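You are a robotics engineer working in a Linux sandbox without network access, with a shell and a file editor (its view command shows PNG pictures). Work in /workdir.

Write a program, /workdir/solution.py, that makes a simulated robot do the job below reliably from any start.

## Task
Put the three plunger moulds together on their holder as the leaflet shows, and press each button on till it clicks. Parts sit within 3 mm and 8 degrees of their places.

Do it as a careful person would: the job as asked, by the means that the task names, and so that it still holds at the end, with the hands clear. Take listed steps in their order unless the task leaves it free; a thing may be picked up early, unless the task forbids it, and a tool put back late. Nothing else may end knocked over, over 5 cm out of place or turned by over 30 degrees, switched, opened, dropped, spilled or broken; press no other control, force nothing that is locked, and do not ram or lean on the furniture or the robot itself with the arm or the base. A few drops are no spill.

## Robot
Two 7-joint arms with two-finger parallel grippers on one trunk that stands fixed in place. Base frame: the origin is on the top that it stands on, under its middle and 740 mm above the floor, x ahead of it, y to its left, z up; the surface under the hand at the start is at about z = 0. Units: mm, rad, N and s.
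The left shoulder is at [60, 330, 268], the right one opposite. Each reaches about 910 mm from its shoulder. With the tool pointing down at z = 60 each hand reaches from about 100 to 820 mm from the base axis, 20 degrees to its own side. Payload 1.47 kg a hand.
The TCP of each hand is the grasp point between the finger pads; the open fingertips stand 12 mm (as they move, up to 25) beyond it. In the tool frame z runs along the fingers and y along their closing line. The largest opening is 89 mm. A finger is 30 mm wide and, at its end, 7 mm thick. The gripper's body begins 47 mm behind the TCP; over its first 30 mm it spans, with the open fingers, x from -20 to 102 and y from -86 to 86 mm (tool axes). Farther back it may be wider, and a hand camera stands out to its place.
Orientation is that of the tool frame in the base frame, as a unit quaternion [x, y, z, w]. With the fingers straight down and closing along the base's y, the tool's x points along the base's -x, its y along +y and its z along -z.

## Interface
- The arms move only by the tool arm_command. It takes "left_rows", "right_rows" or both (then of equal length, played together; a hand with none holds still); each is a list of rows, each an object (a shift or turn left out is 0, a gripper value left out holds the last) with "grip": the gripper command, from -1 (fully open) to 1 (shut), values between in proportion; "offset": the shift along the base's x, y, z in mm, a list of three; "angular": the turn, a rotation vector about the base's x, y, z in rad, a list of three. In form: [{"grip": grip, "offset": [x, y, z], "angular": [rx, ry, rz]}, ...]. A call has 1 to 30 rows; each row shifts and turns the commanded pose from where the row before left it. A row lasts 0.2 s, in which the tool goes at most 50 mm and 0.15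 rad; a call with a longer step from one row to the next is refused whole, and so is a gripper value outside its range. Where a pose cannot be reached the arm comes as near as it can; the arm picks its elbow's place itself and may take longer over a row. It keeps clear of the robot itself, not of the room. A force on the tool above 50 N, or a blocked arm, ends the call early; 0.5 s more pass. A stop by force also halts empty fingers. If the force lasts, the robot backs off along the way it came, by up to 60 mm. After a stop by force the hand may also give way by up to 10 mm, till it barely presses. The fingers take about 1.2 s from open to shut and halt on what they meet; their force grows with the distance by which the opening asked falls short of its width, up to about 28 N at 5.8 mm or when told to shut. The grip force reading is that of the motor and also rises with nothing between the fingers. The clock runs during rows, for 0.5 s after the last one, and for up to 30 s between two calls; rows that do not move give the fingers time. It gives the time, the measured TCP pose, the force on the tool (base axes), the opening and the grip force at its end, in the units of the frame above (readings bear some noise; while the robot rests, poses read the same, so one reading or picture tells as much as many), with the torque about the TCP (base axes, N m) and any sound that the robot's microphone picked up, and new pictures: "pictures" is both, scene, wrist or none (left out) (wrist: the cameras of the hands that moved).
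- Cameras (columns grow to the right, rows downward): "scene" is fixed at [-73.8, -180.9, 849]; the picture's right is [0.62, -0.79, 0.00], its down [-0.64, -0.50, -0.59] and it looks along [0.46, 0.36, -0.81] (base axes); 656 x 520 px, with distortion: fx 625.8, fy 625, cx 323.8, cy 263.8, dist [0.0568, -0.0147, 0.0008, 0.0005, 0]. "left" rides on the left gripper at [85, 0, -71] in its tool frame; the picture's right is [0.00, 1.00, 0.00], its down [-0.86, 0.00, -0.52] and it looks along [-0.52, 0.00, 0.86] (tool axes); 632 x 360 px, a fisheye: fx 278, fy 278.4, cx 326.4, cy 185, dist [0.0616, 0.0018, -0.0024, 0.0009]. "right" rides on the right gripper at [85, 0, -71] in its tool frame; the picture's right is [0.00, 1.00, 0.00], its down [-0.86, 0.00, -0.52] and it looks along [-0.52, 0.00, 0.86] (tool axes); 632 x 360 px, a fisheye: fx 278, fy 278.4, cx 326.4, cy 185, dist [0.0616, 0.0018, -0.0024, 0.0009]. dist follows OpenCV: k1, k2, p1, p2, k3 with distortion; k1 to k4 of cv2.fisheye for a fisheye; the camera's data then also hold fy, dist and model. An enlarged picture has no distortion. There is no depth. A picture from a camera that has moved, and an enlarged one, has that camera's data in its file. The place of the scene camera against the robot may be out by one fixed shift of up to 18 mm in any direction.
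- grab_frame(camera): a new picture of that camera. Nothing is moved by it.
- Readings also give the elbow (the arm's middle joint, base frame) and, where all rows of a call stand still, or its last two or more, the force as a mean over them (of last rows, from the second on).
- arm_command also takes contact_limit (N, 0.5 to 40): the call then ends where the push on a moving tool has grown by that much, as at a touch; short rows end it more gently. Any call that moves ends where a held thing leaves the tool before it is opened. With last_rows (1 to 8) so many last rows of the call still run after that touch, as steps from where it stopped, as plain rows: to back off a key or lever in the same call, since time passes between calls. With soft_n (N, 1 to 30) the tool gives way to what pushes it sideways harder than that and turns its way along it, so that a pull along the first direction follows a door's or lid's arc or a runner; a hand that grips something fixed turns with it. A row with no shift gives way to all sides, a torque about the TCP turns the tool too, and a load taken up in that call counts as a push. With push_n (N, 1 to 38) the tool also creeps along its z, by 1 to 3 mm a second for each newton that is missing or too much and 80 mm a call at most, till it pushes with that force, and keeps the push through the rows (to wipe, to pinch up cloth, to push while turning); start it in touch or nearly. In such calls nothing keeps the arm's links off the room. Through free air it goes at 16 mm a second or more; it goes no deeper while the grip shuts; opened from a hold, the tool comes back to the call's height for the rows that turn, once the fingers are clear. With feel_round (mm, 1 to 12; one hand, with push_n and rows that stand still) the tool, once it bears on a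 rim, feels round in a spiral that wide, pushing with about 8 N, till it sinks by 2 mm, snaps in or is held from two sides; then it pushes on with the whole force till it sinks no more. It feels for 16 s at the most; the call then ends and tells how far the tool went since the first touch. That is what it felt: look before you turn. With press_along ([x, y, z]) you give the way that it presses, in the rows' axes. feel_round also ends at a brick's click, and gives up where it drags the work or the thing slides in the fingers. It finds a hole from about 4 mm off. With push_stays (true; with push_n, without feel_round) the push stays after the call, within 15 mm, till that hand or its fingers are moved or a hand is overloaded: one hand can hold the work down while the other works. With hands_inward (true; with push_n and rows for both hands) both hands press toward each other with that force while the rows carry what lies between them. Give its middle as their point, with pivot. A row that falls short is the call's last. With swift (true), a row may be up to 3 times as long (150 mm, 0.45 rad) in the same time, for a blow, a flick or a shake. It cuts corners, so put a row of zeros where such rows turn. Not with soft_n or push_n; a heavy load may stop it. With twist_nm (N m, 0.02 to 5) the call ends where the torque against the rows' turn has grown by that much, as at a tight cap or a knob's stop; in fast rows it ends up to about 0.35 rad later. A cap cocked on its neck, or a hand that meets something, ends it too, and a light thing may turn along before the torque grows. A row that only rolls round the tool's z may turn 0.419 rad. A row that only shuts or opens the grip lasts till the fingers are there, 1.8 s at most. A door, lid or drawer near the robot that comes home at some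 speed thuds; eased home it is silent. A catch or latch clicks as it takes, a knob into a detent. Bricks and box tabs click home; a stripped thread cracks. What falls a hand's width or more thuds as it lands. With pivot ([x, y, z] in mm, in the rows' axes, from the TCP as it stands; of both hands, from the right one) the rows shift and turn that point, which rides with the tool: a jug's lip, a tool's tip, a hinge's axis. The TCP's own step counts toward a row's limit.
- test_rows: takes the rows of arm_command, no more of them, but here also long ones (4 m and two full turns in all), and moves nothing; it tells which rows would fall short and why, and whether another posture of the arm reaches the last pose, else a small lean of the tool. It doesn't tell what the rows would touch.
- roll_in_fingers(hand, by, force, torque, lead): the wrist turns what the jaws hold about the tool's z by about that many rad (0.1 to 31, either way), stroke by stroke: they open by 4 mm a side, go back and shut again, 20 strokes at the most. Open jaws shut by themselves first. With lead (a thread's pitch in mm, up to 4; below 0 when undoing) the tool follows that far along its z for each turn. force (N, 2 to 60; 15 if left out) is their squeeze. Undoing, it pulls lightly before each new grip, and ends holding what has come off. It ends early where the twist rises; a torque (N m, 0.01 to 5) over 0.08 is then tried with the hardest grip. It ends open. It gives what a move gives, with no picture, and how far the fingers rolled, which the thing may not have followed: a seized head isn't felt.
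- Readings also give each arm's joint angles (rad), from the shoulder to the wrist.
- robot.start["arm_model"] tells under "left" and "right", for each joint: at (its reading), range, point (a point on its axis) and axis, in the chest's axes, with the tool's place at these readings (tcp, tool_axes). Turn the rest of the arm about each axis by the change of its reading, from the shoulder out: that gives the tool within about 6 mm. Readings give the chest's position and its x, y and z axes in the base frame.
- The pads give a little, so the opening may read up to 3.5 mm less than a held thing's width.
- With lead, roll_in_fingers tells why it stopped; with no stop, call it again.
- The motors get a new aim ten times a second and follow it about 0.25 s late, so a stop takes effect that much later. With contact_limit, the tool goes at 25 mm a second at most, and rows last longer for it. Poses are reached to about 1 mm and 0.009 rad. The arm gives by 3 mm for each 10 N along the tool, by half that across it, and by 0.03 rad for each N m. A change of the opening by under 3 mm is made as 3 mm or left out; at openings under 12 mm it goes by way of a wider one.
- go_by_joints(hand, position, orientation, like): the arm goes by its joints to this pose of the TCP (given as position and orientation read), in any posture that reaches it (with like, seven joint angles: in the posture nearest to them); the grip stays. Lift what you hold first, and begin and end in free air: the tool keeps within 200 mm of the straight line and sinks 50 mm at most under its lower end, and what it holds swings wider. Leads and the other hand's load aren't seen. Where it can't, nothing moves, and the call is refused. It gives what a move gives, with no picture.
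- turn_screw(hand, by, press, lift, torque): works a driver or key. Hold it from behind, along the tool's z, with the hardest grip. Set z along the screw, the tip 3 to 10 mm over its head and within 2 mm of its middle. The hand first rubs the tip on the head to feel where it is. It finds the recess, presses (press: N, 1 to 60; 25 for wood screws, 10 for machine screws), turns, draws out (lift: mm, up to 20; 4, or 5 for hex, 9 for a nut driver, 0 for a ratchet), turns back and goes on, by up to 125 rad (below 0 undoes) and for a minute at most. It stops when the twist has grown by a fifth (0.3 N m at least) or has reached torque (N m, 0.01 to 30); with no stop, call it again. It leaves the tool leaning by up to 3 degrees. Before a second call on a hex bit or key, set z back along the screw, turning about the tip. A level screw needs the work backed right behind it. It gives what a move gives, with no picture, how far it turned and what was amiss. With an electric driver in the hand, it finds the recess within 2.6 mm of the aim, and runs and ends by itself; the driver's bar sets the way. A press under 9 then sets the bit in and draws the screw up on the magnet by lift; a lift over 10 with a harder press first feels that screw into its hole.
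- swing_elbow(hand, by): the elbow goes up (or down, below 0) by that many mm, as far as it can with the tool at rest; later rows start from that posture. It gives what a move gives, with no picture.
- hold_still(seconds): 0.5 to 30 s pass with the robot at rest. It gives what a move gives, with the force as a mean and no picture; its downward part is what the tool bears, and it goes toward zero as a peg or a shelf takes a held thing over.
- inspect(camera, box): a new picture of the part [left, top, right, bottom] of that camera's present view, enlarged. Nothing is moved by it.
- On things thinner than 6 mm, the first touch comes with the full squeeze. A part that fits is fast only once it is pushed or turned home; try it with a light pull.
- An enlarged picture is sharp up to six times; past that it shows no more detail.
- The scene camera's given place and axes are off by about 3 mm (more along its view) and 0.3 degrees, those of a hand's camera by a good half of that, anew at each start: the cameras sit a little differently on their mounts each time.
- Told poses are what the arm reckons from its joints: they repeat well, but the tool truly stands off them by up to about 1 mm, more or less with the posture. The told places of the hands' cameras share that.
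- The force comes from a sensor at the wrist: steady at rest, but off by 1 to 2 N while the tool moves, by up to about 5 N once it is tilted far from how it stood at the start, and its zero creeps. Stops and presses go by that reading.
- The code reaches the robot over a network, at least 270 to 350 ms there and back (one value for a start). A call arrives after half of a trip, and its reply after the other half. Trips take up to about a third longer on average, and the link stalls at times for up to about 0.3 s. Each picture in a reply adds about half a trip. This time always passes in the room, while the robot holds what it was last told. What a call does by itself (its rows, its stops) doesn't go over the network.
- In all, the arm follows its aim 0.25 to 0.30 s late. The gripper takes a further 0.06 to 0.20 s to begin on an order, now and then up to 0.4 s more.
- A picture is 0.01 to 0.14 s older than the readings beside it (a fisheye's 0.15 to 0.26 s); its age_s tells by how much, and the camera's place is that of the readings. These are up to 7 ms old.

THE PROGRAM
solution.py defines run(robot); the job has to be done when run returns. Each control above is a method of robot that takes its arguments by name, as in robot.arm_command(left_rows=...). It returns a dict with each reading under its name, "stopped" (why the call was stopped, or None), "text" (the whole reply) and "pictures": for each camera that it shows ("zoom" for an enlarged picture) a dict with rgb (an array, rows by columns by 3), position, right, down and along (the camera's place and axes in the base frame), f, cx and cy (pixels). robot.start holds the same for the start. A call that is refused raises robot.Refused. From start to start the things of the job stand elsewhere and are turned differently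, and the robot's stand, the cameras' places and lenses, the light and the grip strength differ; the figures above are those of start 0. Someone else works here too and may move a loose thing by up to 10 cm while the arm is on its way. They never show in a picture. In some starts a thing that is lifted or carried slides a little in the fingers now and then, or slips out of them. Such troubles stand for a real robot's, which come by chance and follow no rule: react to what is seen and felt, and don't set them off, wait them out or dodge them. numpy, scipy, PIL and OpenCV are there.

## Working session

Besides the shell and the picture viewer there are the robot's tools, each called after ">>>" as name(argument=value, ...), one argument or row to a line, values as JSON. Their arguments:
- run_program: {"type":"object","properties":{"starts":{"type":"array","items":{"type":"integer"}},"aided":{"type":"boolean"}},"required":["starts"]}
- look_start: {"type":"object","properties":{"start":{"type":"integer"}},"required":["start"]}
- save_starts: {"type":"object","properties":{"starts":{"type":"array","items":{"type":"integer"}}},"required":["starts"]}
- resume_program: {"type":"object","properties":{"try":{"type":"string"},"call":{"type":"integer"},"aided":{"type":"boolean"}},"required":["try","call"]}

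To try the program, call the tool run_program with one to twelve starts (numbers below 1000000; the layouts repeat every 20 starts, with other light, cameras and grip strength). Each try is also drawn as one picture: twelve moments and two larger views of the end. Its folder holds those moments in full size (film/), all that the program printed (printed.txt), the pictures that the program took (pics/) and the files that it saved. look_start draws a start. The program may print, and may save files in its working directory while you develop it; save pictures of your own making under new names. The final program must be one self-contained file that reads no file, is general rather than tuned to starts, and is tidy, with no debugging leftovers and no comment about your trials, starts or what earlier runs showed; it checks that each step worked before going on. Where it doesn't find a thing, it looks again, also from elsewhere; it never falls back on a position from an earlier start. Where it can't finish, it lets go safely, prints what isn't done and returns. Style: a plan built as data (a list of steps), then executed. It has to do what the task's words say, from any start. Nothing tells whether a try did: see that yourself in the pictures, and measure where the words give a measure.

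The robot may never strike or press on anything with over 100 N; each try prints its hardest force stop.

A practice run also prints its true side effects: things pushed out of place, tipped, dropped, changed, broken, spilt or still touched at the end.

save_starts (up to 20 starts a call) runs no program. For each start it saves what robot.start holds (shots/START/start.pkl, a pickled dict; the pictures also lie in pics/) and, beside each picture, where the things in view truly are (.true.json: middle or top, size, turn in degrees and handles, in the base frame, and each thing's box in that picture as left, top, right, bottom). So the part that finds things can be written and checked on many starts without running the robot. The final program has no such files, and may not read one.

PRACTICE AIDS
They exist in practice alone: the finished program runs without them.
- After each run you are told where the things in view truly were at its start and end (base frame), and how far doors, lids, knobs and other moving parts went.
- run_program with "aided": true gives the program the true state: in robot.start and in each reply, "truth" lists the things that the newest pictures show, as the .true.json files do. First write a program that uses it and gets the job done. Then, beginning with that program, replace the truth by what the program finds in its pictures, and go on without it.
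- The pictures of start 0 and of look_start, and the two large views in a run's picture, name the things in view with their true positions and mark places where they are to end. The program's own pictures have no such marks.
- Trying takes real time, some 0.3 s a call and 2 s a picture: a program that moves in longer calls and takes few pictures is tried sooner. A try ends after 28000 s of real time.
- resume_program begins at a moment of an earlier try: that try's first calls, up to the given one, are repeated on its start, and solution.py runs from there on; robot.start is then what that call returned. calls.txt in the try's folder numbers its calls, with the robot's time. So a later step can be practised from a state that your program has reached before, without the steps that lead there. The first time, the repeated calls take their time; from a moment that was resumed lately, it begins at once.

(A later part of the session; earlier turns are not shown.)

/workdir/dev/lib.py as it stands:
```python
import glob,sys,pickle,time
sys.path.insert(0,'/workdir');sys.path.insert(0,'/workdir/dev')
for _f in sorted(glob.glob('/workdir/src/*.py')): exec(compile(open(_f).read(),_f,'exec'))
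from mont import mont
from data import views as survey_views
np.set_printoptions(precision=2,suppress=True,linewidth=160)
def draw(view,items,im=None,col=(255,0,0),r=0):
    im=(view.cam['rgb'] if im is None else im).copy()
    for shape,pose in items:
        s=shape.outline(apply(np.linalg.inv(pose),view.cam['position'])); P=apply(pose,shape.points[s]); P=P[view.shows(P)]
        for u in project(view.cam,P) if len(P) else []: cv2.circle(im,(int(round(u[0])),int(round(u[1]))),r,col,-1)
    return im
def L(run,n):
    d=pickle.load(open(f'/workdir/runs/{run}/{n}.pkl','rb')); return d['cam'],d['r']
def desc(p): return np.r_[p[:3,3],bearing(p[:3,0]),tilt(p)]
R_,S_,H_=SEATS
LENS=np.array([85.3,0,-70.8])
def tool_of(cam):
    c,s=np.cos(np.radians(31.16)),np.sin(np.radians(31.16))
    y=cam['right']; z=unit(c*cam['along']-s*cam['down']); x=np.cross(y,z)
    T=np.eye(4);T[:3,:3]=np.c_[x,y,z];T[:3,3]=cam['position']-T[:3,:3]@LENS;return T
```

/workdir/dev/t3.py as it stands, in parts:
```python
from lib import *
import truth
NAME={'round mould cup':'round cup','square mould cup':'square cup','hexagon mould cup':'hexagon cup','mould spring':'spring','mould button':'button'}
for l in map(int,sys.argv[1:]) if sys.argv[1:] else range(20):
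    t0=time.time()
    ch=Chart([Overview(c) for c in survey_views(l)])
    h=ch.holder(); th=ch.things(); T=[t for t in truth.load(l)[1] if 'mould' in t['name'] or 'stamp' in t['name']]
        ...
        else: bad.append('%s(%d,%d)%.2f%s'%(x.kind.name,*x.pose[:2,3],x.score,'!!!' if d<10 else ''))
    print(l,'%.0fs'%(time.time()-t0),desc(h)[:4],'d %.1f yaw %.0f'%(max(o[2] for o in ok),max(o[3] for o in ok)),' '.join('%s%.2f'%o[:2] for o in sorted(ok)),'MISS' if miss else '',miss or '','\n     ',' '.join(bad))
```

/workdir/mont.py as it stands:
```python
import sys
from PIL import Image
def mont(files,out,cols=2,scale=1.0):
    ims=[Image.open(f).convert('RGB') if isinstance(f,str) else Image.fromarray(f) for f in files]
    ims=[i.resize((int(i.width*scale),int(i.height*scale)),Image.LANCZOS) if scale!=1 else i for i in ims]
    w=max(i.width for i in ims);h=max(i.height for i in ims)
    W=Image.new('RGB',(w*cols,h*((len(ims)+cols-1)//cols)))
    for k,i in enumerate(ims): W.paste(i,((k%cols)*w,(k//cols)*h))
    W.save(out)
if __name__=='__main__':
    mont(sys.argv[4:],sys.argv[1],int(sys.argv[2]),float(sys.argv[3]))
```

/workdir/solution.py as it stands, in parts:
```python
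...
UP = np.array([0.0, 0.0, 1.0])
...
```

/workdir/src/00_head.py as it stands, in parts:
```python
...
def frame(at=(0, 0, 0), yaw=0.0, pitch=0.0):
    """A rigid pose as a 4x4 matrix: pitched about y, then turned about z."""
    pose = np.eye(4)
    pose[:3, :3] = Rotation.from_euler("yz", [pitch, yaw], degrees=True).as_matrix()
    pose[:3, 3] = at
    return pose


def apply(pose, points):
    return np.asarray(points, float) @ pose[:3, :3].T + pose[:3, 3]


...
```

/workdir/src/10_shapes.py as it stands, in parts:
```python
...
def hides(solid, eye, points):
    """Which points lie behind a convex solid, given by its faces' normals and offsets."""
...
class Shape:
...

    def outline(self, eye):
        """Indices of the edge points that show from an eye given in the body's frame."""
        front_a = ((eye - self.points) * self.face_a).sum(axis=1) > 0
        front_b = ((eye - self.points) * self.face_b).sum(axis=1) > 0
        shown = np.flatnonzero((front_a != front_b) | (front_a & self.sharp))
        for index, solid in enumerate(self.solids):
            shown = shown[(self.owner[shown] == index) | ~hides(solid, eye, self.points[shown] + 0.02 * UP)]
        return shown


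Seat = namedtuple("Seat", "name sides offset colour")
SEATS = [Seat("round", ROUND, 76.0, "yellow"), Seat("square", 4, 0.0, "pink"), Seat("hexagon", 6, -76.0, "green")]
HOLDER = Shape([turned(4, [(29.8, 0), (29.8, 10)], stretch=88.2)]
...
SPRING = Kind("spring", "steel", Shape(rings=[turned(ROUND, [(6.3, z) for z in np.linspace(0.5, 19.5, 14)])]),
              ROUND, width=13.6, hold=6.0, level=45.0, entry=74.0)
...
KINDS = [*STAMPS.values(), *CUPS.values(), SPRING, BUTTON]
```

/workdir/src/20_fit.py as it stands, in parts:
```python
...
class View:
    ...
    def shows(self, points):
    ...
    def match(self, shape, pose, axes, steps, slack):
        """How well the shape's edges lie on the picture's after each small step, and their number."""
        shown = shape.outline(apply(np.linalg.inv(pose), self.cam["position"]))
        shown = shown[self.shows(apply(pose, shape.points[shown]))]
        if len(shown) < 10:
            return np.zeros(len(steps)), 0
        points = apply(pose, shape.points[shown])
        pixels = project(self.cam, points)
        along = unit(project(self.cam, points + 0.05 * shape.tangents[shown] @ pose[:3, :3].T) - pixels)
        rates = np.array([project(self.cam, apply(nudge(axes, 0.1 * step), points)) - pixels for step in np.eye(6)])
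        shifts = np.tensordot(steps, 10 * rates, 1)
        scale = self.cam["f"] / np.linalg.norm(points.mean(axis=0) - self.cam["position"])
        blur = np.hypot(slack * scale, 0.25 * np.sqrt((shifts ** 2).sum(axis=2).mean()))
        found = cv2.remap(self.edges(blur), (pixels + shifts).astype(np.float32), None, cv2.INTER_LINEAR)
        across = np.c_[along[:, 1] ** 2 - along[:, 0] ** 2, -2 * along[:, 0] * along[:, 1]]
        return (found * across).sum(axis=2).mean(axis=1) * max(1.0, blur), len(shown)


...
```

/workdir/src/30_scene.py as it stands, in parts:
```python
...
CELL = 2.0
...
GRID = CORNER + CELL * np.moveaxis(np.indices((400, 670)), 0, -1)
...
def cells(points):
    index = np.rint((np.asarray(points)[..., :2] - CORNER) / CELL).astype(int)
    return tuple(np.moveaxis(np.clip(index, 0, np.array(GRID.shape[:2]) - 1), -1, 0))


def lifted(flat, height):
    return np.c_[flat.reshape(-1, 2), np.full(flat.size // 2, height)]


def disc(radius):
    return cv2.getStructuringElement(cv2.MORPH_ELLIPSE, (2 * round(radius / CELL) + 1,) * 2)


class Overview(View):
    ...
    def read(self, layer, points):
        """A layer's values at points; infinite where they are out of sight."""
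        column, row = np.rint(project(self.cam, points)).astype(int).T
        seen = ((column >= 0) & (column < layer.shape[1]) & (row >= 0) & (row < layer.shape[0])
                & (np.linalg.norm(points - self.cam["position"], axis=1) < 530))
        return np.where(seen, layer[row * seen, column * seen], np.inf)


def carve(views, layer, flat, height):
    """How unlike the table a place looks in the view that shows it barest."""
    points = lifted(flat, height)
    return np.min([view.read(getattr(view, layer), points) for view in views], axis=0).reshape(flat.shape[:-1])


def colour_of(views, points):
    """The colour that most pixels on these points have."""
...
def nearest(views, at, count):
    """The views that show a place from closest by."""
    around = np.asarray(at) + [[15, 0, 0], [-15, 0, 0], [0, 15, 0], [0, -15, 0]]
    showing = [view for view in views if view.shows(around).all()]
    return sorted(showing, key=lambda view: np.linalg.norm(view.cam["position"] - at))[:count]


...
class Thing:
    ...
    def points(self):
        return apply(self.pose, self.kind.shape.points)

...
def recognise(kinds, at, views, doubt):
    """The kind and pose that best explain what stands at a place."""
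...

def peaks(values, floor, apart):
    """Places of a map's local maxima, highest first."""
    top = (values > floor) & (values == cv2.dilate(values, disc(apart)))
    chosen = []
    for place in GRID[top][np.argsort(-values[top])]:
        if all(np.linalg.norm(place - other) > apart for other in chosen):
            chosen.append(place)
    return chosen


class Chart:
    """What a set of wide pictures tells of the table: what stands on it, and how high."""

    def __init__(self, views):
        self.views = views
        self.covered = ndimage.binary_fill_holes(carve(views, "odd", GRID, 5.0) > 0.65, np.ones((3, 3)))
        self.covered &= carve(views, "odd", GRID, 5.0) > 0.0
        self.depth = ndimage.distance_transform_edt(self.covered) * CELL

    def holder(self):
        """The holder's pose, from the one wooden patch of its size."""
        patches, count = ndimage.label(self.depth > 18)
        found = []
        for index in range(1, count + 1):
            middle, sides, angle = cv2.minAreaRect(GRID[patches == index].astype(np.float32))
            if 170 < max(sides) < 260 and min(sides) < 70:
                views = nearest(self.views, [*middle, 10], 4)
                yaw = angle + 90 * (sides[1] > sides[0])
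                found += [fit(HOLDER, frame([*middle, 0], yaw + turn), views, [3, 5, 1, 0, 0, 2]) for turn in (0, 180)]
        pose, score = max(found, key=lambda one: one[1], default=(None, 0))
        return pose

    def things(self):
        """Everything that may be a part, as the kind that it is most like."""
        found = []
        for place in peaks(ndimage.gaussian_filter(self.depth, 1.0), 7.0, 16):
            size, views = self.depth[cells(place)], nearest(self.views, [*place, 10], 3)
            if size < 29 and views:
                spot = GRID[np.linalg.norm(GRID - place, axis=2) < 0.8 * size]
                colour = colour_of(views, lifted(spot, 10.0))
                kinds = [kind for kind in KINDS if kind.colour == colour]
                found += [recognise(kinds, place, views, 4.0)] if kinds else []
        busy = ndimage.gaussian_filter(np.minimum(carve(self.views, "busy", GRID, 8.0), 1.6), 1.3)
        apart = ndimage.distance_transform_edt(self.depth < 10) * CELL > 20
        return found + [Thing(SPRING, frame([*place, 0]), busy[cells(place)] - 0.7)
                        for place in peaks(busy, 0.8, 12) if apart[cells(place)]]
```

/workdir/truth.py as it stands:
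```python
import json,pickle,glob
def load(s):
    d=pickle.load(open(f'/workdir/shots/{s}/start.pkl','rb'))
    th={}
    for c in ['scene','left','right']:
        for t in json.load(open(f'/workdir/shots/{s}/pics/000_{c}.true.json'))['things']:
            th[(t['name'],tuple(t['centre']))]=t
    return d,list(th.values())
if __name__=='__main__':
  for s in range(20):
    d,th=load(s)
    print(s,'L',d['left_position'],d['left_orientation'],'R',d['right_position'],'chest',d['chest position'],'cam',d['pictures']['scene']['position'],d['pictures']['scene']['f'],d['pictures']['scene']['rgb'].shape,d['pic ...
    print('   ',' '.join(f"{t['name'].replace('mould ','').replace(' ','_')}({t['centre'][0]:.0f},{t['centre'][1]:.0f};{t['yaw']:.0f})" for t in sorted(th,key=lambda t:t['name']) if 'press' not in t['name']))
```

```bash
cd /workdir && python - <<'E'
s=open('src/30_scene.py').read()
i=s.index('class Chart:')
s=s[:i]+'''class Chart:
    """What a set of wide pictures tells of the table: what stands on it, and how high."""

    def __init__(self, views):
        self.views = views
        bare = carve(views, "odd", GRID, 5.0) < 0.65
        patches, _ = ndimage.label(bare)
        self.covered = np.bincount(patches.ravel())[patches] * bare < 60
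        self.depth = ndimage.distance_transform_edt(self.covered) * CELL

    def holder(self):
        """The holder's pose, from the one patch of its size."""
        patches, count = ndimage.label(self.depth > 18)
        found = []
        for index in range(1, count + 1):
            middle, sides, angle = cv2.minAreaRect(GRID[patches == index].astype(np.float32))
            if 170 < max(sides) < 260 and min(sides) < 70:
                views = nearest(self.views, [*middle, 10], 4)
                yaw = angle + 90 * (sides[1] > sides[0])
                found += [fit(HOLDER, frame([*middle, 0], yaw + turn), views, [3, 5, 1, 0, 0, 2]) for turn in (0, 180)]
        pose, score = max(found, key=lambda one: one[1], default=(None, 0))
        return pose

    def things(self):
        """Everything that may be a part, as the kind that it is most like."""
        found = []
        alone = ndimage.uniform_filter(self.covered.astype(float), round(70 / CELL)) < 0.7
        for place in peaks(ndimage.gaussian_filter(self.depth, 1.0) * alone, 7.0, 16):
            size, views = self.depth[cells(place)], nearest(self.views, [*place, 10], 2)
            if size < 28 and views:
                spot = GRID[np.linalg.norm(GRID - place, axis=2) < 0.8 * size]
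                colour = colour_of(views, lifted(spot, 10.0))
                kinds = [kind for kind in KINDS if kind.colour == colour]
                found += [recognise(kinds, place, views, 4.0)] if kinds else []
        busy = ndimage.gaussian_filter(np.minimum(carve(self.views, "busy", GRID, 8.0), 1.6), 1.3)
        apart = (ndimage.distance_transform_edt(self.depth < 10) * CELL > 20) & alone
        return found + [Thing(SPRING, frame([*place, 0]), busy[cells(place)] - 0.7)
                        for place in peaks(busy * apart, 0.8, 14)]
'''
open('src/30_scene.py','w').write(s)
s=open('dev/t3.py').read()
s=s.replace("survey_views(l)","CV[l]").replace("import truth","import truth\nCV=pickle.load(open('/workdir/pics/cal_views.pkl','rb'))")
s=s.replace("' '.join(bad))","' '.join(bad),flush=True)")
open('dev/t3.py','w').write(s)
E
cd dev && timeout 550 python t3.py
```

```text
0 77s [342.52 139.64  -0.84  90.05] d 4.5 yaw 1 bbu0.68 bbu0.70 bbu0.70 hcu0.50 rcu0.55 rst0.48 scu0.56 ssp0.57 ssp0.70 ssp0.80 sst0.40 MISS ['hexagon stamp'] 
      round stamp(-75,-94)0.13 round stamp(27,-28)0.07 button(297,-424)0.18 button(357,-348)0.26 button(297,-346)0.23 button(347,61)0.32 square stamp(547,-65)0.12 button(323,246)0.33 button(357,-421)0.19 button(360,245)0.30 round stamp(535,-185)0.14 hexagon stamp(135,-337)0.11 round stamp(532,335)0.11 square stamp(679,-49)0.07 round cup(342,-261)0.17 square stamp(476,-310)0.06 hexagon cup(261,-192)0.24 round stamp(424,-238)0.11 square stamp(44,282)0.12 square stamp(449,-300)0.09 hexagon stamp(107,346)0.08 square stamp(-74,-52)0.14 round stamp(91,-292)0.05 square stamp(-3,355)0.05 square stamp(93,293)0.08 round stamp(59,378)0.12 square stamp(56,-275)0.08 square stamp(-82,40)0.11 round stamp(67,378)0.12 hexagon stamp(511,-410)0.08 square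 stamp(147,-414)0.05 square stamp(684,337)0.12 square stamp(-75,73)0.14 square stamp(682,-192)0.05 round stamp(534,232)0.08 hexagon stamp(28,369)0.07 square stamp(-82,-4)0.14 square stamp(-62,346)0.05 round stamp(337,-496)0.23 button(360,177)0.22 button(249,-491)0.30 square stamp(-74,118)0.09 square stamp(8,503)0.08 button(360,102)0.19 button(-72,-224)0.10 square stamp(534,6)0.07 square stamp(535,166)0.05 square stamp(542,137)0.10 square stamp(34,503)0.07 square stamp(90,504)0.08 square stamp(-74,232)0.19 square stamp(-74,275)0.05 square stamp(-75,-143)0.15 square stamp(-72,382)0.13 button(-67,-201)0.14 square stamp(535,60)0.05 button(-69,-246)0.12 square stamp(543,100)0.07 square stamp(652,336)0.11 square stamp(542,73)0.09 hexagon stamp(131,507)0.09 square stamp(593,-58)0.09 square stamp(541,201)0.06 square stamp(405,507)0.09 square stamp(579,-192)0.10 square stamp(375,507)0.06 square stamp(601,336)0.12 square stamp(605,-191)0.08 square stamp(350,507)0.03 square stamp(630,-189)0.07 square stamp(591,-58)0.10 square stamp(226,501)0.10 button(175,504)0.11 square stamp(259,507)0.07 button(148,503)0.09 button(174,504)0.11 square stamp(603,336)0.12 square stamp(647,-58)0.07 hexagon stamp(206,513)0.09 square stamp(299,507)0.05 round stamp(644,-188)0.06 round stamp(300,508)0.04 button(324,76)0.13 button(323,102)0.19 button(344,215)0.30 square stamp(659,-48)0.13 round stamp(642,-188)0.06 square stamp(272,506)0.07 button(323,177)0.19 button(324,129)0.14 button(547,504)0.10 square stamp(534,-279)0.09 square stamp(-73,175)0.17 square stamp(-74,405)0.16 square stamp(283,-497)0.11 hexagon stamp(478,-292)0.08 square stamp(467,508)0.10 round stamp(157,62)0.42!!! hexagon stamp(220,-495)0.09 button(537,505)0.11 button(356,-397)0.12 button(504,510)0.09 square stamp(716,508)0.05 square stamp(610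,505)0.09 square stamp(679,505)0.08 button(360,183)0.22 square stamp(537,279)0.11 spring(-14,18)0.83 spring(-50,50)0.50 spring(-54,-26)0.43 spring(162,-294)0.33 spring(522,270)0.29 spring(-44,-78)0.25 spring(122,-286)0.22 spring(50,16)0.21
1 75s [343.21 140.3   -0.49  90.25] d 2.2 yaw 1 bbu0.71 bbu0.71 bbu0.73 hcu0.53 rcu0.54 rst0.48 scu0.51 ssp0.61 ssp0.67 ssp0.69 sst0.40 MISS ['hexagon stamp'] 
      button(299,-349)0.23 button(325,50)0.18 button(360,-424)0.19 button(361,246)0.25 square stamp(687,413)0.07 square stamp(523,12)0.11 button(361,-350)0.28 button(299,-427)0.20 round stamp(8,-38)0.14 button(323,246)0.28 round stamp(535,-184)0.14 square stamp(526,411)0.12 round stamp(-75,41)0.11 round stamp(24,28)0.09 round cup(344,-264)0.17 hexagon stamp(143,-339)0.11 square stamp(456,-314)0.08 hexagon cup(262,-192)0.25 square stamp(674,16)0.12 square stamp(433,-265)0.10 square stamp(-79,-38)0.09 square stamp(525,401)0.07 round stamp(114,329)0.07 round stamp(67,379)0.11 square stamp(46,-279)0.09 round stamp(68,280)0.09 hexagon stamp(-3,308)0.03 round stamp(99,-300)0.05 square stamp(71,-272)0.06 square stamp(47,283)0.10 square stamp(-72,71)0.13 square stamp(514,-417)0.13 square stamp(155,-409)0.05 square stamp(27,287)0.08 button(324,98)0.19 round stamp(523,253)0.09 square stamp(586,410)0.11 square stamp(282,507)0.06 square stamp(257,507)0.08 button(345,141)0.24 square stamp(227,501)0.09 hexagon stamp(622,412)0.06 square stamp(524,203)0.07 square stamp(-74,197)0.12 square stamp(-74,-249)0.18 square stamp(-72,-230)0.14 square stamp(-72,154)0.10 square stamp(-73,-145)0.14 square stamp(-74,429)0.09 square stamp(-73,130)0.14 square stamp(-72,-203)0.16 square stamp(-72,246)0.08 button(538,506)0.11 square stamp(470,507)0.12 square stamp(474,505)0.11 square stamp(448,502)0.10 button(508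,510)0.09 square stamp(579,506)0.07 square stamp(26,502)0.06 square stamp(422,507)0.11 square stamp(404,508)0.10 square stamp(373,508)0.07 button(548,504)0.09 square stamp(32,502)0.06 hexagon stamp(75,501)0.06 button(324,178)0.20 square stamp(15,504)0.08 square stamp(621,17)0.17 square stamp(523,63)0.07 square stamp(532,167)0.10 square stamp(339,508)0.04 square stamp(-5,504)0.06 button(360,-399)0.12 button(360,178)0.22 square stamp(621,17)0.12 button(349,141)0.26 button(361,77)0.09 square stamp(641,-195)0.08 square stamp(596,-190)0.11 button(146,503)0.09 hexagon stamp(96,506)0.07 square stamp(681,506)0.07 square stamp(683,-193)0.04 square stamp(255,-499)0.28 button(325,179)0.22 square stamp(714,511)0.06 square stamp(574,23)0.10 round stamp(434,226)0.38!!! square stamp(646,503)0.05 button(172,504)0.11 hexagon stamp(480,-292)0.10 square stamp(9,367)0.07 square stamp(524,-259)0.08 hexagon stamp(-73,350)0.05 square stamp(-74,235)0.16 hexagon stamp(716,-191)0.04 square stamp(-70,129)0.12 square stamp(-75,379)0.11 button(361,102)0.20 square cup(261,-253)0.18 spring(170,-304)0.89 spring(-46,42)0.71 spring(-16,-12)0.61 spring(-40,-80)0.47 spring(-42,-24)0.39 spring(104,38)0.30 spring(-16,-44)0.24 spring(-56,-10)0.19 spring(-20,16)0.17 spring(134,-302)0.16 spring(184,-340)0.11
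2 57s [342.99  40.29  -0.64  90.01] d 2.8 yaw 1 bbu0.67 bbu0.68 bbu0.70 hcu0.48 rcu0.60 rst0.49 scu0.54 ssp0.70 ssp0.73 ssp0.75 sst0.43 MISS ['hexagon stamp'] 
      square stamp(-77,-81)0.14 hexagon stamp(13,-30)0.07 button(345,-38)0.25 button(324,142)0.24 button(358,-447)0.27 round stamp(536,-165)0.15 square stamp(545,225)0.13 button(297,-447)0.25 square stamp(436,-372)0.12 round cup(342,-364)0.18 hexagon cup(260,-284)0.12 square stamp(156,-321)0.12 button(0,410)0.09 square stamp(507,-317)0.16 square stamp(537,-287)0.09 round stamp(112,338)0.06 button(111,410)0.10 square stamp(-75,72)0.11 square stamp(44,283)0.09 square stamp(0,357)0.06 square stamp(-81,41)0.11 square stamp(45,-280)0.07 round stamp(83,-300)0.06 square stamp(88,-292)0.08 square stamp(155,-408)0.05 round stamp(683,-295)0.03 square stamp(-80,-5)0.15 button(174,409)0.12 button(128,401)0.08 button(324,6)0.14 button(324,76)0.20 button(324,84)0.18 round stamp(-70,246)0.12 square stamp(-73,118)0.13 button(-68,-159)0.11 button(-68,-132)0.10 square stamp(648,402)0.09 button(539,411)0.09 button(427,409)0.12 square stamp(-73,199)0.11 hexagon stamp(588,-300)0.05 square stamp(609,234)0.09 square stamp(637,-295)0.08 square stamp(614,233)0.09 square stamp(449,-431)0.07 round stamp(537,54)0.07 round stamp(545,89)0.06 button(565,409)0.06 square stamp(576,-180)0.13 hexagon stamp(544,-14)0.08 square stamp(545,163)0.08 square stamp(545,173)0.07 round stamp(605,-157)0.14 button(595,410)0.08 hexagon stamp(540,22)0.06 square stamp(538,-55)0.05 square stamp(545,-31)0.11 button(519,409)0.08 square stamp(545,-22)0.11 square stamp(544,117)0.11 square stamp(693,402)0.10 square stamp(695,230)0.09 square stamp(690,-164)0.07 button(174,409)0.12 square stamp(671,226)0.07 square stamp(665,402)0.09 square stamp(702,402)0.10 button(235,409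)0.12 round stamp(617,-164)0.13 square stamp(639,-297)0.09 button(625,410)0.08 square stamp(644,230)0.07 button(258,409)0.14 button(312,409)0.14 button(335,409)0.15 button(346,37)0.21 button(361,4)0.18 button(355,409)0.10 button(347,-35)0.29 button(345,114)0.26 button(267,409)0.14 button(220,410)0.10 square stamp(651,-164)0.11 button(385,407)0.14 button(385,407)0.14 button(469,410)0.09 button(492,409)0.07 button(448,410)0.08 button(361,75)0.22 button(361,76)0.22 square stamp(543,-131)0.05 square stamp(-46,334)0.04 round stamp(281,238)0.42!!! button(-64,-270)0.11 square stamp(-74,-249)0.15 square stamp(24,369)0.07 button(31,399)0.10 spring(-8,16)0.89 spring(56,424)0.82 spring(-54,-24)0.65 spring(-52,48)0.49 spring(176,-302)0.41 spring(56,16)0.26 spring(6,292)0.21 spring(100,276)0.19
3 57s [343.    40.     0.02  89.95] d 3.2 yaw 1 bbu0.66 bbu0.71 bbu0.74 hcu0.53 rcu0.52 rst0.48 scu0.52 ssp0.54 ssp0.72 ssp0.81 sst0.43 MISS ['hexagon stamp'] 
      button(324,-68)0.24 square stamp(546,216)0.12 square stamp(533,-180)0.11 button(362,145)0.25 square stamp(47,0)0.08 button(295,-448)0.26 button(357,-450)0.26 square stamp(432,-371)0.10 button(323,147)0.22 round cup(341,-366)0.19 round stamp(-73,-59)0.12 round stamp(424,-338)0.13 square stamp(145,-325)0.12 round stamp(4,-36)0.14 hexagon cup(257,-289)0.13 square stamp(-1,403)0.10 square stamp(516,-315)0.16 square stamp(537,-290)0.10 button(89,403)0.04 round stamp(114,319)0.05 square stamp(62,-288)0.07 square stamp(48,283)0.09 round stamp(89,-304)0.07 hexagon stamp(-2,338)0.02 round stamp(68,280)0.09 square stamp(685,-179)0.09 button(324,-1)0.17 square stamp(-72,89)0.13 square stamp(148,-411)0.05 square stamp(152,-364)0.03 square stamp(-55,335)0.04 round stamp(-15,29)0.07 square stamp(641,211)0.08 round stamp(605,-267)0.06 square stamp(-74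,152)0.14 square stamp(530,-137)0.05 square stamp(533,52)0.07 hexagon stamp(551,-43)0.13 square stamp(536,114)0.10 button(256,403)0.11 square stamp(447,-433)0.09 round stamp(605,-178)0.13 button(-68,-143)0.09 button(-70,-253)0.12 square stamp(637,-294)0.12 square stamp(676,-298)0.06 square stamp(-73,118)0.13 button(469,401)0.09 button(524,400)0.10 button(494,400)0.11 button(542,409)0.09 button(594,409)0.09 hexagon stamp(540,-26)0.10 square stamp(539,-83)0.04 button(595,409)0.09 square stamp(608,219)0.09 button(361,72)0.22 button(427,408)0.12 button(427,408)0.12 button(401,407)0.13 button(144,400)0.08 button(380,407)0.11 button(458,401)0.10 square stamp(699,403)0.12 square stamp(625,403)0.13 square stamp(648,403)0.12 square stamp(641,-179)0.11 button(215,403)0.09 button(173,400)0.08 button(255,403)0.11 square stamp(709,403)0.12 round stamp(719,225)0.09 button(573,400)0.08 button(320,407)0.09 button(324,73)0.19 button(217,403)0.09 button(310,404)0.08 button(350,400)0.08 button(361,-3)0.17 square stamp(666,403)0.12 square stamp(651,-179)0.12 button(345,115)0.33 button(361,76)0.22 button(357,400)0.09 button(346,37)0.31 button(361,4)0.18 button(285,404)0.09 button(324,95)0.13 square stamp(243,-491)0.05 square stamp(699,215)0.06 round stamp(543,163)0.09 round stamp(271,168)0.42!!! round stamp(205,-492)0.02 square stamp(15,369)0.08 square stamp(-42,36)0.13 square stamp(-74,196)0.11 square stamp(-74,252)0.10 square stamp(-75,273)0.05 square stamp(19,402)0.11 square stamp(64,490)0.04 square stamp(85,488)0.06 spring(56,426)0.83 spring(-24,-14)0.49 spring(-52,-22)0.33 spring(168,-294)0.31 spring(80,-68)0.23 spring(718,-266)0.12
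4 56s [292.94  42.49  -0.72  89.77] d 4.2 yaw 1 bbu0.61 bbu0.65 bbu0.67 hcu0.50 rcu0.50 rst0.45 scu0.53 ssp0.54 ssp0.62 ssp0.79 sst0.40 MISS ['hexagon stamp'] 
      round stamp(11,-34)0.10 button(306,-442)0.23 square stamp(645,238)0.07 button(312,143)0.22 square stamp(499,-279)0.14 square stamp(375,-367)0.09 button(276,-63)0.21 round stamp(491,237)0.10 square stamp(657,-292)0.07 button(245,-439)0.20 round cup(290,-359)0.21 square stamp(-18,404)0.13 hexagon cup(215,-271)0.12 round stamp(148,-314)0.15 square stamp(493,-152)0.13 round stamp(113,318)0.05 square stamp(382,-435)0.08 round stamp(113,339)0.06 square stamp(-5,344)0.02 square stamp(49,283)0.11 square stamp(633,-149)0.07 square stamp(71,-287)0.08 square stamp(414,-434)0.05 square stamp(58,-281)0.09 square stamp(535,-290)0.08 square stamp(-69,404)0.15 square stamp(-68,354)0.07 button(36,409)0.10 square stamp(701,-228)0.11 square stamp(510,244)0.09 button(275,83)0.19 square stamp(570,235)0.09 square stamp(380,-423)0.10 square stamp(489,-341)0.09 square stamp(492,156)0.10 button(310,5)0.19 square stamp(612,-155)0.08 square stamp(583,-155)0.10 round stamp(546,-146)0.13 button(312,81)0.23 button(167,401)0.09 square stamp(702,305)0.07 square stamp(615,-281)0.04 round stamp(699,341)0.09 round stamp(485,136)0.10 round stamp(492,-84)0.05 button(274,-18)0.11 button(289,36)0.24 square stamp(493,-103)0.04 square stamp(493,-61)0.05 button(484,408)0.10 hexagon stamp(595,237)0.07 hexagon stamp(597,237)0.06 square stamp(492,-22)0.09 square stamp(492,50)0.06 button(510,400)0.09 round stamp(491,-4)0.11 button(552,410)0.11 button(414,408)0.15 square stamp(485,5)0.09 button(156,400)0.09 button(529,401)0.07 button(387,408)0.10 button(452,401)0.12 button(249,408)0.15 button(228,408)0.13 button(207,408)0.09 square stamp(604,394)0.08 square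 stamp(491,43)0.06 button(274,4)0.13 button(270,408)0.12 button(304,401)0.10 button(130,400)0.09 button(295,36)0.26 button(583,409)0.11 button(353,401)0.09 button(334,400)0.07 square stamp(487,-432)0.08 square stamp(653,402)0.09 square stamp(-83,6)0.14 square stamp(5,370)0.10 square stamp(-47,-326)0.07 round stamp(106,49)0.38!!! square stamp(49,489)0.04 square stamp(161,-420)0.08 spring(-12,22)0.89 spring(-22,-2)0.72 spring(-76,-26)0.53 spring(8,294)0.42 spring(164,-294)0.35 spring(-58,36)0.30 spring(132,38)0.24 spring(-80,-268)0.20 spring(58,16)0.16 spring(108,282)0.13
5 58s [342.99  40.77  -0.07  89.74] d 1.8 yaw 1 bbu0.66 bbu0.68 bbu0.71 hcu0.47 rcu0.56 rst0.48 scu0.49 ssp0.49 ssp0.63 ssp0.66 sst0.38 MISS ['hexagon stamp'] 
      hexagon stamp(5,-34)0.09 button(295,-446)0.25 button(362,147)0.25 square stamp(536,231)0.11 button(347,-38)0.27 square stamp(534,-157)0.14 button(323,147)0.30 square stamp(689,234)0.07 round cup(341,-366)0.19 button(357,-447)0.27 square stamp(432,-371)0.10 round stamp(439,-334)0.13 square stamp(-72,-51)0.08 hexagon cup(257,-289)0.14 round stamp(151,-315)0.16 square stamp(543,-291)0.10 square stamp(93,338)0.05 square stamp(522,-315)0.15 hexagon stamp(-3,338)0.03 square stamp(54,286)0.08 hexagon stamp(688,-162)0.06 button(92,402)0.05 round stamp(86,-296)0.07 square stamp(57,-274)0.08 square stamp(149,-410)0.06 button(324,0)0.15 square stamp(28,288)0.08 square stamp(-82,42)0.13 hexagon stamp(-72,353)0.04 square stamp(656,233)0.07 button(-69,-138)0.11 square stamp(609,-289)0.06 round stamp(179,266)0.40!!! square stamp(574,-166)0.09 button(-68,150)0.16 button(-72,-178)0.12 square stamp(535,-80)0.05 button(306,408)0.09 button(544,408)0.08 round stamp(525,18)0.08 button(-62,-227)0.12 round stamp(534,-26)0.08 round stamp(528,79)0.08 square stamp(527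,52)0.08 square stamp(-72,-272)0.13 square stamp(531,-8)0.10 square stamp(565,245)0.10 square stamp(-59,269)0.05 square stamp(449,-432)0.08 button(315,408)0.10 square stamp(506,-373)0.10 button(492,403)0.10 button(523,400)0.10 button(593,409)0.07 round stamp(590,223)0.11 square stamp(645,402)0.11 square stamp(529,131)0.10 square stamp(622,402)0.14 square stamp(645,-290)0.13 button(474,401)0.10 button(479,401)0.10 button(449,401)0.09 square stamp(528,81)0.08 button(172,401)0.09 button(566,409)0.07 button(208,404)0.07 button(221,404)0.07 square stamp(704,402)0.12 button(174,404)0.07 square stamp(671,402)0.13 square stamp(649,-160)0.10 round stamp(647,-293)0.11 button(324,56)0.13 button(324,81)0.22 button(266,408)0.13 button(324,83)0.21 hexagon stamp(680,-290)0.04 button(256,404)0.11 button(346,37)0.29 button(361,77)0.23 button(361,4)0.19 button(424,408)0.12 button(345,115)0.39 button(361,3)0.19 button(353,408)0.08 square stamp(527,-136)0.06 button(382,408)0.12 square stamp(256,-500)0.07 round stamp(605,-156)0.11 square stamp(206,-485)0.01 square stamp(534,-102)0.05 square stamp(12,375)0.08 square stamp(418,-474)0.09 round stamp(594,-151)0.14 button(120,400)0.07 square stamp(-41,-328)0.10 button(29,400)0.10 spring(166,-302)0.87 spring(54,428)0.81 spring(-14,30)0.72 spring(-54,44)0.43 spring(-20,-10)0.36 spring(-48,-20)0.36 spring(56,16)0.33 spring(82,-66)0.20 spring(108,280)0.13 spring(-18,-44)0.11
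6 66s [342.62  90.01  -0.81  89.95] d 3.6 yaw 1 bbu0.60 bbu0.71 bbu0.76 hcu0.48 rcu0.54 rst0.44 scu0.55 ssp0.56 ssp0.63 ssp0.72 sst0.36 MISS ['hexagon stamp'] 
      square stamp(14,-37)0.10 square stamp(-76,-89)0.12 square stamp(-74,69)0.12 button(297,-397)0.25 button(345,163)0.27 square stamp(543,-119)0.11 button(346,12)0.28 button(358,-399)0.27 square stamp(542,-245)0.13 square stamp(477,-410)0.10 square stamp(431,-307)0.10 round cup(342,-314)0.16 square stamp(-75,-59)0.11 square stamp(148,-321)0.12 hexagon cup(258,-238)0.17 square stamp(91,289)0.09 hexagon stamp(691,-97)0.06 square stamp(678,273)0.05 round stamp(113,337)0.06 round stamp(66,376)0.10 square stamp(541,268)0.11 button(123,461)0.09 square stamp(89,-293)0.06 square stamp(56,-296)0.08 square stamp(44,279)0.12 square stamp(-3,326)0.01 square stamp(6,452)0.10 square stamp(515,-311)0.15 hexagon stamp(63,-297)0.06 square stamp(160,-385)0.06 square stamp(-87,17)0.08 square stamp(218,454)0.06 button(323,96)0.10 button(360,127)0.20 square stamp(678,-245)0.09 square stamp(-61,327)0.03 button(360,134)0.19 button(345,90)0.19 square stamp(418,456)0.06 square stamp(536,220)0.07 square stamp(649,459)0.11 button(360,47)0.16 button(324,78)0.14 round stamp(592,273)0.10 square stamp(635,-244)0.11 square stamp(-76,124)0.08 square stamp(533,184)0.11 square stamp(542,140)0.08 square stamp(474,456)0.11 round stamp(541,82)0.06 square stamp(300,467)0.04 square stamp(534,42)0.10 square stamp(-73,139)0.18 square stamp(-76,286)0.05 square stamp(539,19)0.09 round stamp(-72,220)0.09 square stamp(687,459)0.10 square stamp(604,-245)0.09 square stamp(699,459)0.10 button(568,457)0.10 button(580,453)0.11 button(323,47)0.15 square stamp(324,455)0.02 square stamp(211,453)0.07 square stamp(404,456)0.06 square stamp(513,450)0.11 square stamp(373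,467)0.04 square stamp(542,-56)0.06 square stamp(490,457)0.10 square stamp(542,-19)0.05 square stamp(542,-75)0.04 round stamp(535,11)0.10 button(555,457)0.11 square stamp(282,467)0.03 button(324,20)0.10 square stamp(260,454)0.06 square stamp(-75,403)0.16 button(620,-125)0.21 square stamp(647,-123)0.08 square stamp(-76,-216)0.13 button(298,-441)0.13 square stamp(192,457)0.09 button(151,462)0.12 square stamp(619,272)0.08 square stamp(623,458)0.13 square stamp(-77,-246)0.14 square stamp(-75,376)0.10 square stamp(-75,-132)0.12 square stamp(648,-244)0.10 round stamp(240,15)0.42!!! spring(-14,18)0.89 spring(60,442)0.88 spring(28,442)0.87 spring(-52,50)0.86 spring(-54,-24)0.58 spring(-58,-4)0.35 spring(-22,-42)0.29 spring(56,14)0.25 spring(172,-290)0.23 spring(182,-332)0.21 spring(22,42)0.13 spring(718,-148)0.13 spring(520,-226)0.13 spring(718,-178)0.12 spring(0,294)0.10
7 50s [343.27  39.39  -1.15  89.99] d 2.8 yaw 1 bbu0.57 bbu0.61 bbu0.64 hcu0.55 rcu0.60 rst0.42 scu0.47 ssp0.65 ssp0.69 ssp0.79 sst0.39 MISS ['hexagon stamp'] 
      square stamp(-72,-78)0.13 button(346,-38)0.26 square stamp(539,150)0.15 button(323,146)0.26 button(356,-448)0.26 button(294,-447)0.23 square stamp(430,-371)0.10 square stamp(9,-27)0.08 round stamp(423,-338)0.12 round cup(340,-365)0.18 hexagon cup(257,-289)0.12 square stamp(556,-245)0.13 round stamp(147,-314)0.15 square stamp(1,403)0.10 square stamp(-75,73)0.11 square stamp(511,-313)0.15 square stamp(-80,17)0.10 square stamp(94,331)0.05 round stamp(67,280)0.09 button(80,410)0.08 round stamp(-4,338)0.02 square stamp(67,-290)0.06 square stamp(531,-286)0.10 hexagon stamp(706,149)0.09 square stamp(25,-293)0.06 square stamp(145,-406)0.05 round stamp(528,-196)0.08 square stamp(29,286)0.08 round stamp(-97,-46)0.10 button(303,409)0.09 square stamp(532,53)0.08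 square stamp(-71,265)0.06 square stamp(530,-5)0.09 button(524,408)0.08 button(-69,-256)0.09 square stamp(-73,-221)0.15 button(172,401)0.10 round cup(-79,-209)0.11 round stamp(528,10)0.08 square stamp(530,-134)0.07 button(543,409)0.10 button(628,410)0.08 square stamp(-75,-172)0.15 square stamp(-73,193)0.11 button(-67,-133)0.10 square stamp(-49,333)0.05 square stamp(447,-432)0.08 button(335,409)0.08 button(445,401)0.09 button(423,410)0.11 button(482,408)0.12 button(345,116)0.31 button(324,51)0.13 button(324,76)0.18 button(355,409)0.08 button(177,401)0.09 button(398,409)0.13 round stamp(-72,173)0.15 square stamp(703,404)0.14 button(594,410)0.10 square stamp(566,162)0.12 button(323,-21)0.10 button(211,401)0.10 button(126,401)0.08 square stamp(674,404)0.13 round stamp(150,-344)0.06 button(489,409)0.11 button(255,409)0.12 button(346,37)0.26 button(323,0)0.15 button(596,410)0.10 square stamp(651,404)0.13 button(345,116)0.31 square stamp(665,151)0.09 square stamp(-74,117)0.12 square stamp(632,150)0.11 square stamp(244,-485)0.04 button(346,37)0.26 square stamp(244,-484)0.04 button(361,4)0.17 round stamp(245,18)0.42!!! square stamp(182,-463)0.02 square stamp(3,358)0.06 button(361,72)0.20 square stamp(35,405)0.11 round stamp(-73,381)0.07 spring(-8,14)0.88 spring(162,-300)0.83 spring(58,426)0.83 spring(-56,-22)0.59 spring(-50,50)0.40 spring(54,14)0.37 spring(98,280)0.35 spring(4,48)0.13
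```

```bash
cd /workdir && python - <<'E'
s=open('src/30_scene.py').read()
i=s.index('def peaks(');j=s.index('class Chart')
s=s[:i]+'''def peaks(values, allowed, apart):
    """The allowed places where a map is highest of all around, highest first."""
    top = allowed & (values == cv2.dilate(values, disc(apart)))
    chosen = []
    for place in GRID[top][np.argsort(-values[top])]:
        if all(np.linalg.norm(place - other) > apart for other in chosen):
            chosen.append(place)
    return chosen


'''+s[j:]
i=s.index('    def things(self)')
s=s[:i]+'''    def things(self):
        """Everything that may be a part, as the kind that it is most like."""
        found = []
        on_table = ndimage.uniform_filter(self.covered.astype(float), round(90 / CELL)) < 0.6
        depth = ndimage.gaussian_filter(self.depth, 1.0)
        for place in peaks(depth, on_table & (depth > 6) & (depth < 26), 14):
            views = nearest(self.views, [*place, 10], 2)
            spot = GRID[np.linalg.norm(GRID - place, axis=2) < 0.8 * depth[cells(place)]]
            colour = colour_of(views, lifted(spot, 10.0)) if views else None
            kinds = [kind for kind in KINDS if kind.colour == colour]
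            found += [recognise(kinds, place, views, 4.0)] if kinds else []
        busy = ndimage.gaussian_filter(np.minimum(carve(self.views, "busy", GRID, 8.0), 1.6), 1.3)
        apart = ndimage.distance_transform_edt(self.depth < 10) * CELL > 20
        return found + [Thing(SPRING, frame([*place, 0]), busy[cells(place)] - 0.7)
                        for place in peaks(busy, on_table & apart & (busy > 0.8), 14)]
'''
open('src/30_scene.py','w').write(s)
s=open('src/20_fit.py').read()
s=s.replace('''        shown = shape.outline(apply(np.linalg.inv(pose), self.cam["position"]))
        shown = shown[self.shows(apply(pose, shape.points[shown]))]
''','''        weights = shape.outline(apply(np.linalg.inv(pose), self.cam["position"]))
        shown = np.flatnonzero(weights)
        shown = shown[self.shows(apply(pose, shape.points[shown]))]
''').replace('''return (found * across).sum(axis=2).mean(axis=1) * max(1.0, blur), len(shown)''','''return np.average((found * across).sum(axis=2), 1, weights[shown]) * max(1.0, blur), len(shown)''')
open('src/20_fit.py','w').write(s)
s=open('src/10_shapes.py').read()
i=s.index('    def outline(');j=s.index('Seat = ')
s=s[:i]+'''    def outline(self, eye):
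        """How plainly each edge point shows from an eye given in the body's frame."""
        front_a = ((eye - self.points) * self.face_a).sum(axis=1) > 0
        front_b = ((eye - self.points) * self.face_b).sum(axis=1) > 0
        weights = np.where(front_a != front_b, 1.0, 0.3 * (front_a & self.sharp))
        for index, solid in enumerate(self.solids):
            others = np.flatnonzero((weights > 0) & (self.owner != index))
            weights[others] *= ~hides(solid, eye, self.points[others] + 0.02 * UP)
        return weights


'''+s[j:]
open('src/10_shapes.py','w').write(s)
s=open('dev/lib.py').read()
s=s.replace("P=apply(pose,shape.points[s])","P=apply(pose,shape.points[s>0])")
open('dev/lib.py','w').write(s)
s=open('dev/t3.py').read()
s=s.replace("""' '.join('%s%.2f'%o[:2] for o in sorted(ok)),'MISS' if miss else '',miss or '','\\n     ',' '.join(bad)""","""' '.join('%s%.2f'%(k,min([o[1] for o in ok if o[0][1:] in k.split()] or [0])) for k in ('bu','cu','st','sp')),'MISS' if miss else '',miss or '',len(bad),' '.join(sorted(bad,key=lambda b:-float(b.split(')')[1][:4]))[:4])""")
open('dev/t3.py','w').write(s)
E
cd dev && timeout 550 python t3.py | cut -c1-260
```

```text
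0 16s [342.47 139.36  -0.96  90.02] d 4.5 yaw 1 bu0.71 cu0.55 st0.43 sp0.57   18 hexagon cup(261,-192)0.29 round cup(342,-262)0.26 square stamp(-76,231)0.20 square stamp(-77,73)0.16
1 10s [343.2  140.34  -0.8   90.24] d 2.2 yaw 1 bu0.73 cu0.54 st0.44 sp0.61   9 hexagon cup(262,-192)0.31 round cup(344,-265)0.25 round stamp(-71,-63)0.16 square stamp(-76,143)0.13
2 10s [343.    40.46  -0.97  90.04] d 2.8 yaw 2 bu0.72 cu0.50 st0.46 sp0.70   11 spring(-8,16)0.89 round cup(342,-364)0.24 hexagon cup(257,-289)0.18 square stamp(-76,-81)0.15
3 7s [342.99  39.87  -0.4   89.96] d 3.2 yaw 1 bu0.69 cu0.52 st0.50 sp0.54 MISS ['hexagon stamp'] 7 round stamp(271,168)0.49!!! round cup(341,-365)0.25 spring(80,-68)0.23 hexagon cup(256,-290)0.20
4 7s [292.9   42.53  -0.66  89.76] d 4.2 yaw 1 bu0.64 cu0.51 st0.46 sp0.54 MISS ['hexagon stamp'] 7 spring(-76,-26)0.53 round stamp(105,49)0.42!!! round cup(290,-359)0.26 hexagon cup(205,-285)0.16
5 9s [342.99  40.92  -0.55  89.8 ] d 1.7 yaw 2 bu0.69 cu0.49 st0.44 sp0.49   10 round cup(341,-365)0.25 button(-73,-201)0.23 hexagon cup(257,-289)0.20 spring(82,-66)0.20
6 17s [342.67  89.91  -0.75  89.96] d 3.6 yaw 1 bu0.62 cu0.49 st0.40 sp0.56 MISS ['hexagon stamp'] 20 round stamp(240,15)0.45!!! spring(-22,-42)0.29 hexagon cup(258,-239)0.24 round cup(342,-313)0.23
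7 10s [343.31  39.58  -1.14  90.01] d 2.8 yaw 1 bu0.64 cu0.50 st0.43 sp0.65 MISS ['hexagon stamp'] 11 spring(-8,14)0.88 round stamp(245,18)0.45!!! round cup(340,-364)0.23 hexagon cup(256,-289)0.18
8 10s [343.1  340.15  -0.29  90.  ] d 2.2 yaw 1 bu0.63 cu0.55 st0.45 sp0.78   15 round cup(250,-381)0.51 round cup(342,-63)0.47 button(244,-311)0.32 hexagon cup(257,10)0.31
9 7s [293.37  89.76  -0.87  90.07] d 2.8 yaw 1 bu0.70 cu0.56 st0.46 sp0.51 MISS ['hexagon stamp'] 9 spring(-80,-34)0.58 round stamp(369,207)0.42!!! spring(-58,-22)0.26 spring(-56,324)0.26
10 6s [344.06  39.74  -0.33  90.12] d 3.6 yaw 1 bu0.61 cu0.53 st0.42 sp0.60   5 round cup(343,-366)0.23 hexagon cup(258,-290)0.18 spring(80,-70)0.17 square stamp(16,-30)0.14
11 13s [342.17  40.12  -0.37  90.14] d 2.8 yaw 2 bu0.65 cu0.50 st0.43 sp0.55   14 spring(-12,14)0.86 round cup(342,-365)0.25 hexagon cup(257,-289)0.19 spring(80,-68)0.16
12 14s [342.78  39.41  -0.77  90.09] d 3.2 yaw 1 bu0.65 cu0.55 st0.42 sp0.21 MISS ['hexagon stamp'] 17 spring(-12,10)0.89 round stamp(235,-194)0.47!!! round cup(342,-365)0.25 hexagon cup(257,-289)0.21
13 11s [342.39  38.68  -0.69  89.93] d 4.0 yaw 1 bu0.66 cu0.54 st0.44 sp0.55 MISS ['hexagon stamp'] 16 round stamp(185,123)0.45!!! spring(138,250)0.27 round cup(341,-365)0.23 button(-73,-205)0.22
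14 10s [343.06  89.19  -0.91  90.06] d 8.1 yaw 2 bu0.66 cu0.51 st0.45 sp0.40   8 round cup(343,-313)0.25 hexagon cup(258,-238)0.25 square stamp(-82,-5)0.16 hexagon stamp(6,-38)0.13
15 8s [342.96  40.43  -0.91  89.99] d 4.1 yaw 2 bu0.67 cu0.46 st0.46 sp0.70 MISS ['hexagon stamp'] 15 round stamp(234,-162)0.47!!! round cup(342,-366)0.25 hexagon cup(257,-290)0.20 button(-70,-229)0.18
16 9s [343.51  40.11  -0.4   89.99] d 1.4 yaw 2 bu0.65 cu0.52 st0.52 sp0.53 MISS ['hexagon stamp'] 9 round stamp(142,124)0.46!!! spring(-12,306)0.34 round cup(341,-367)0.24 hexagon cup(257,-291)0.22
17 9s [343.2   40.32  -0.86  90.01] d 3.2 yaw 1 bu0.69 cu0.57 st0.46 sp0.65   10 round cup(342,-365)0.25 hexagon cup(257,-289)0.18 button(-87,66)0.17 button(-88,142)0.14
18 15s [342.4   88.98  -0.8   90.03] d 2.0 yaw 2 bu0.67 cu0.56 st0.42 sp0.49   15 round cup(342,-311)0.24 hexagon cup(257,-237)0.24 round stamp(-73,176)0.18 square stamp(-76,-161)0.15
19 6s [343.07  89.77  -0.52  89.98] d 3.0 yaw 1 bu0.64 cu0.55 st0.45 sp0.68 MISS ['hexagon stamp'] 7 round stamp(375,248)0.43!!! round cup(342,-314)0.24 hexagon cup(257,-239)0.23 spring(6,46)0.15
```

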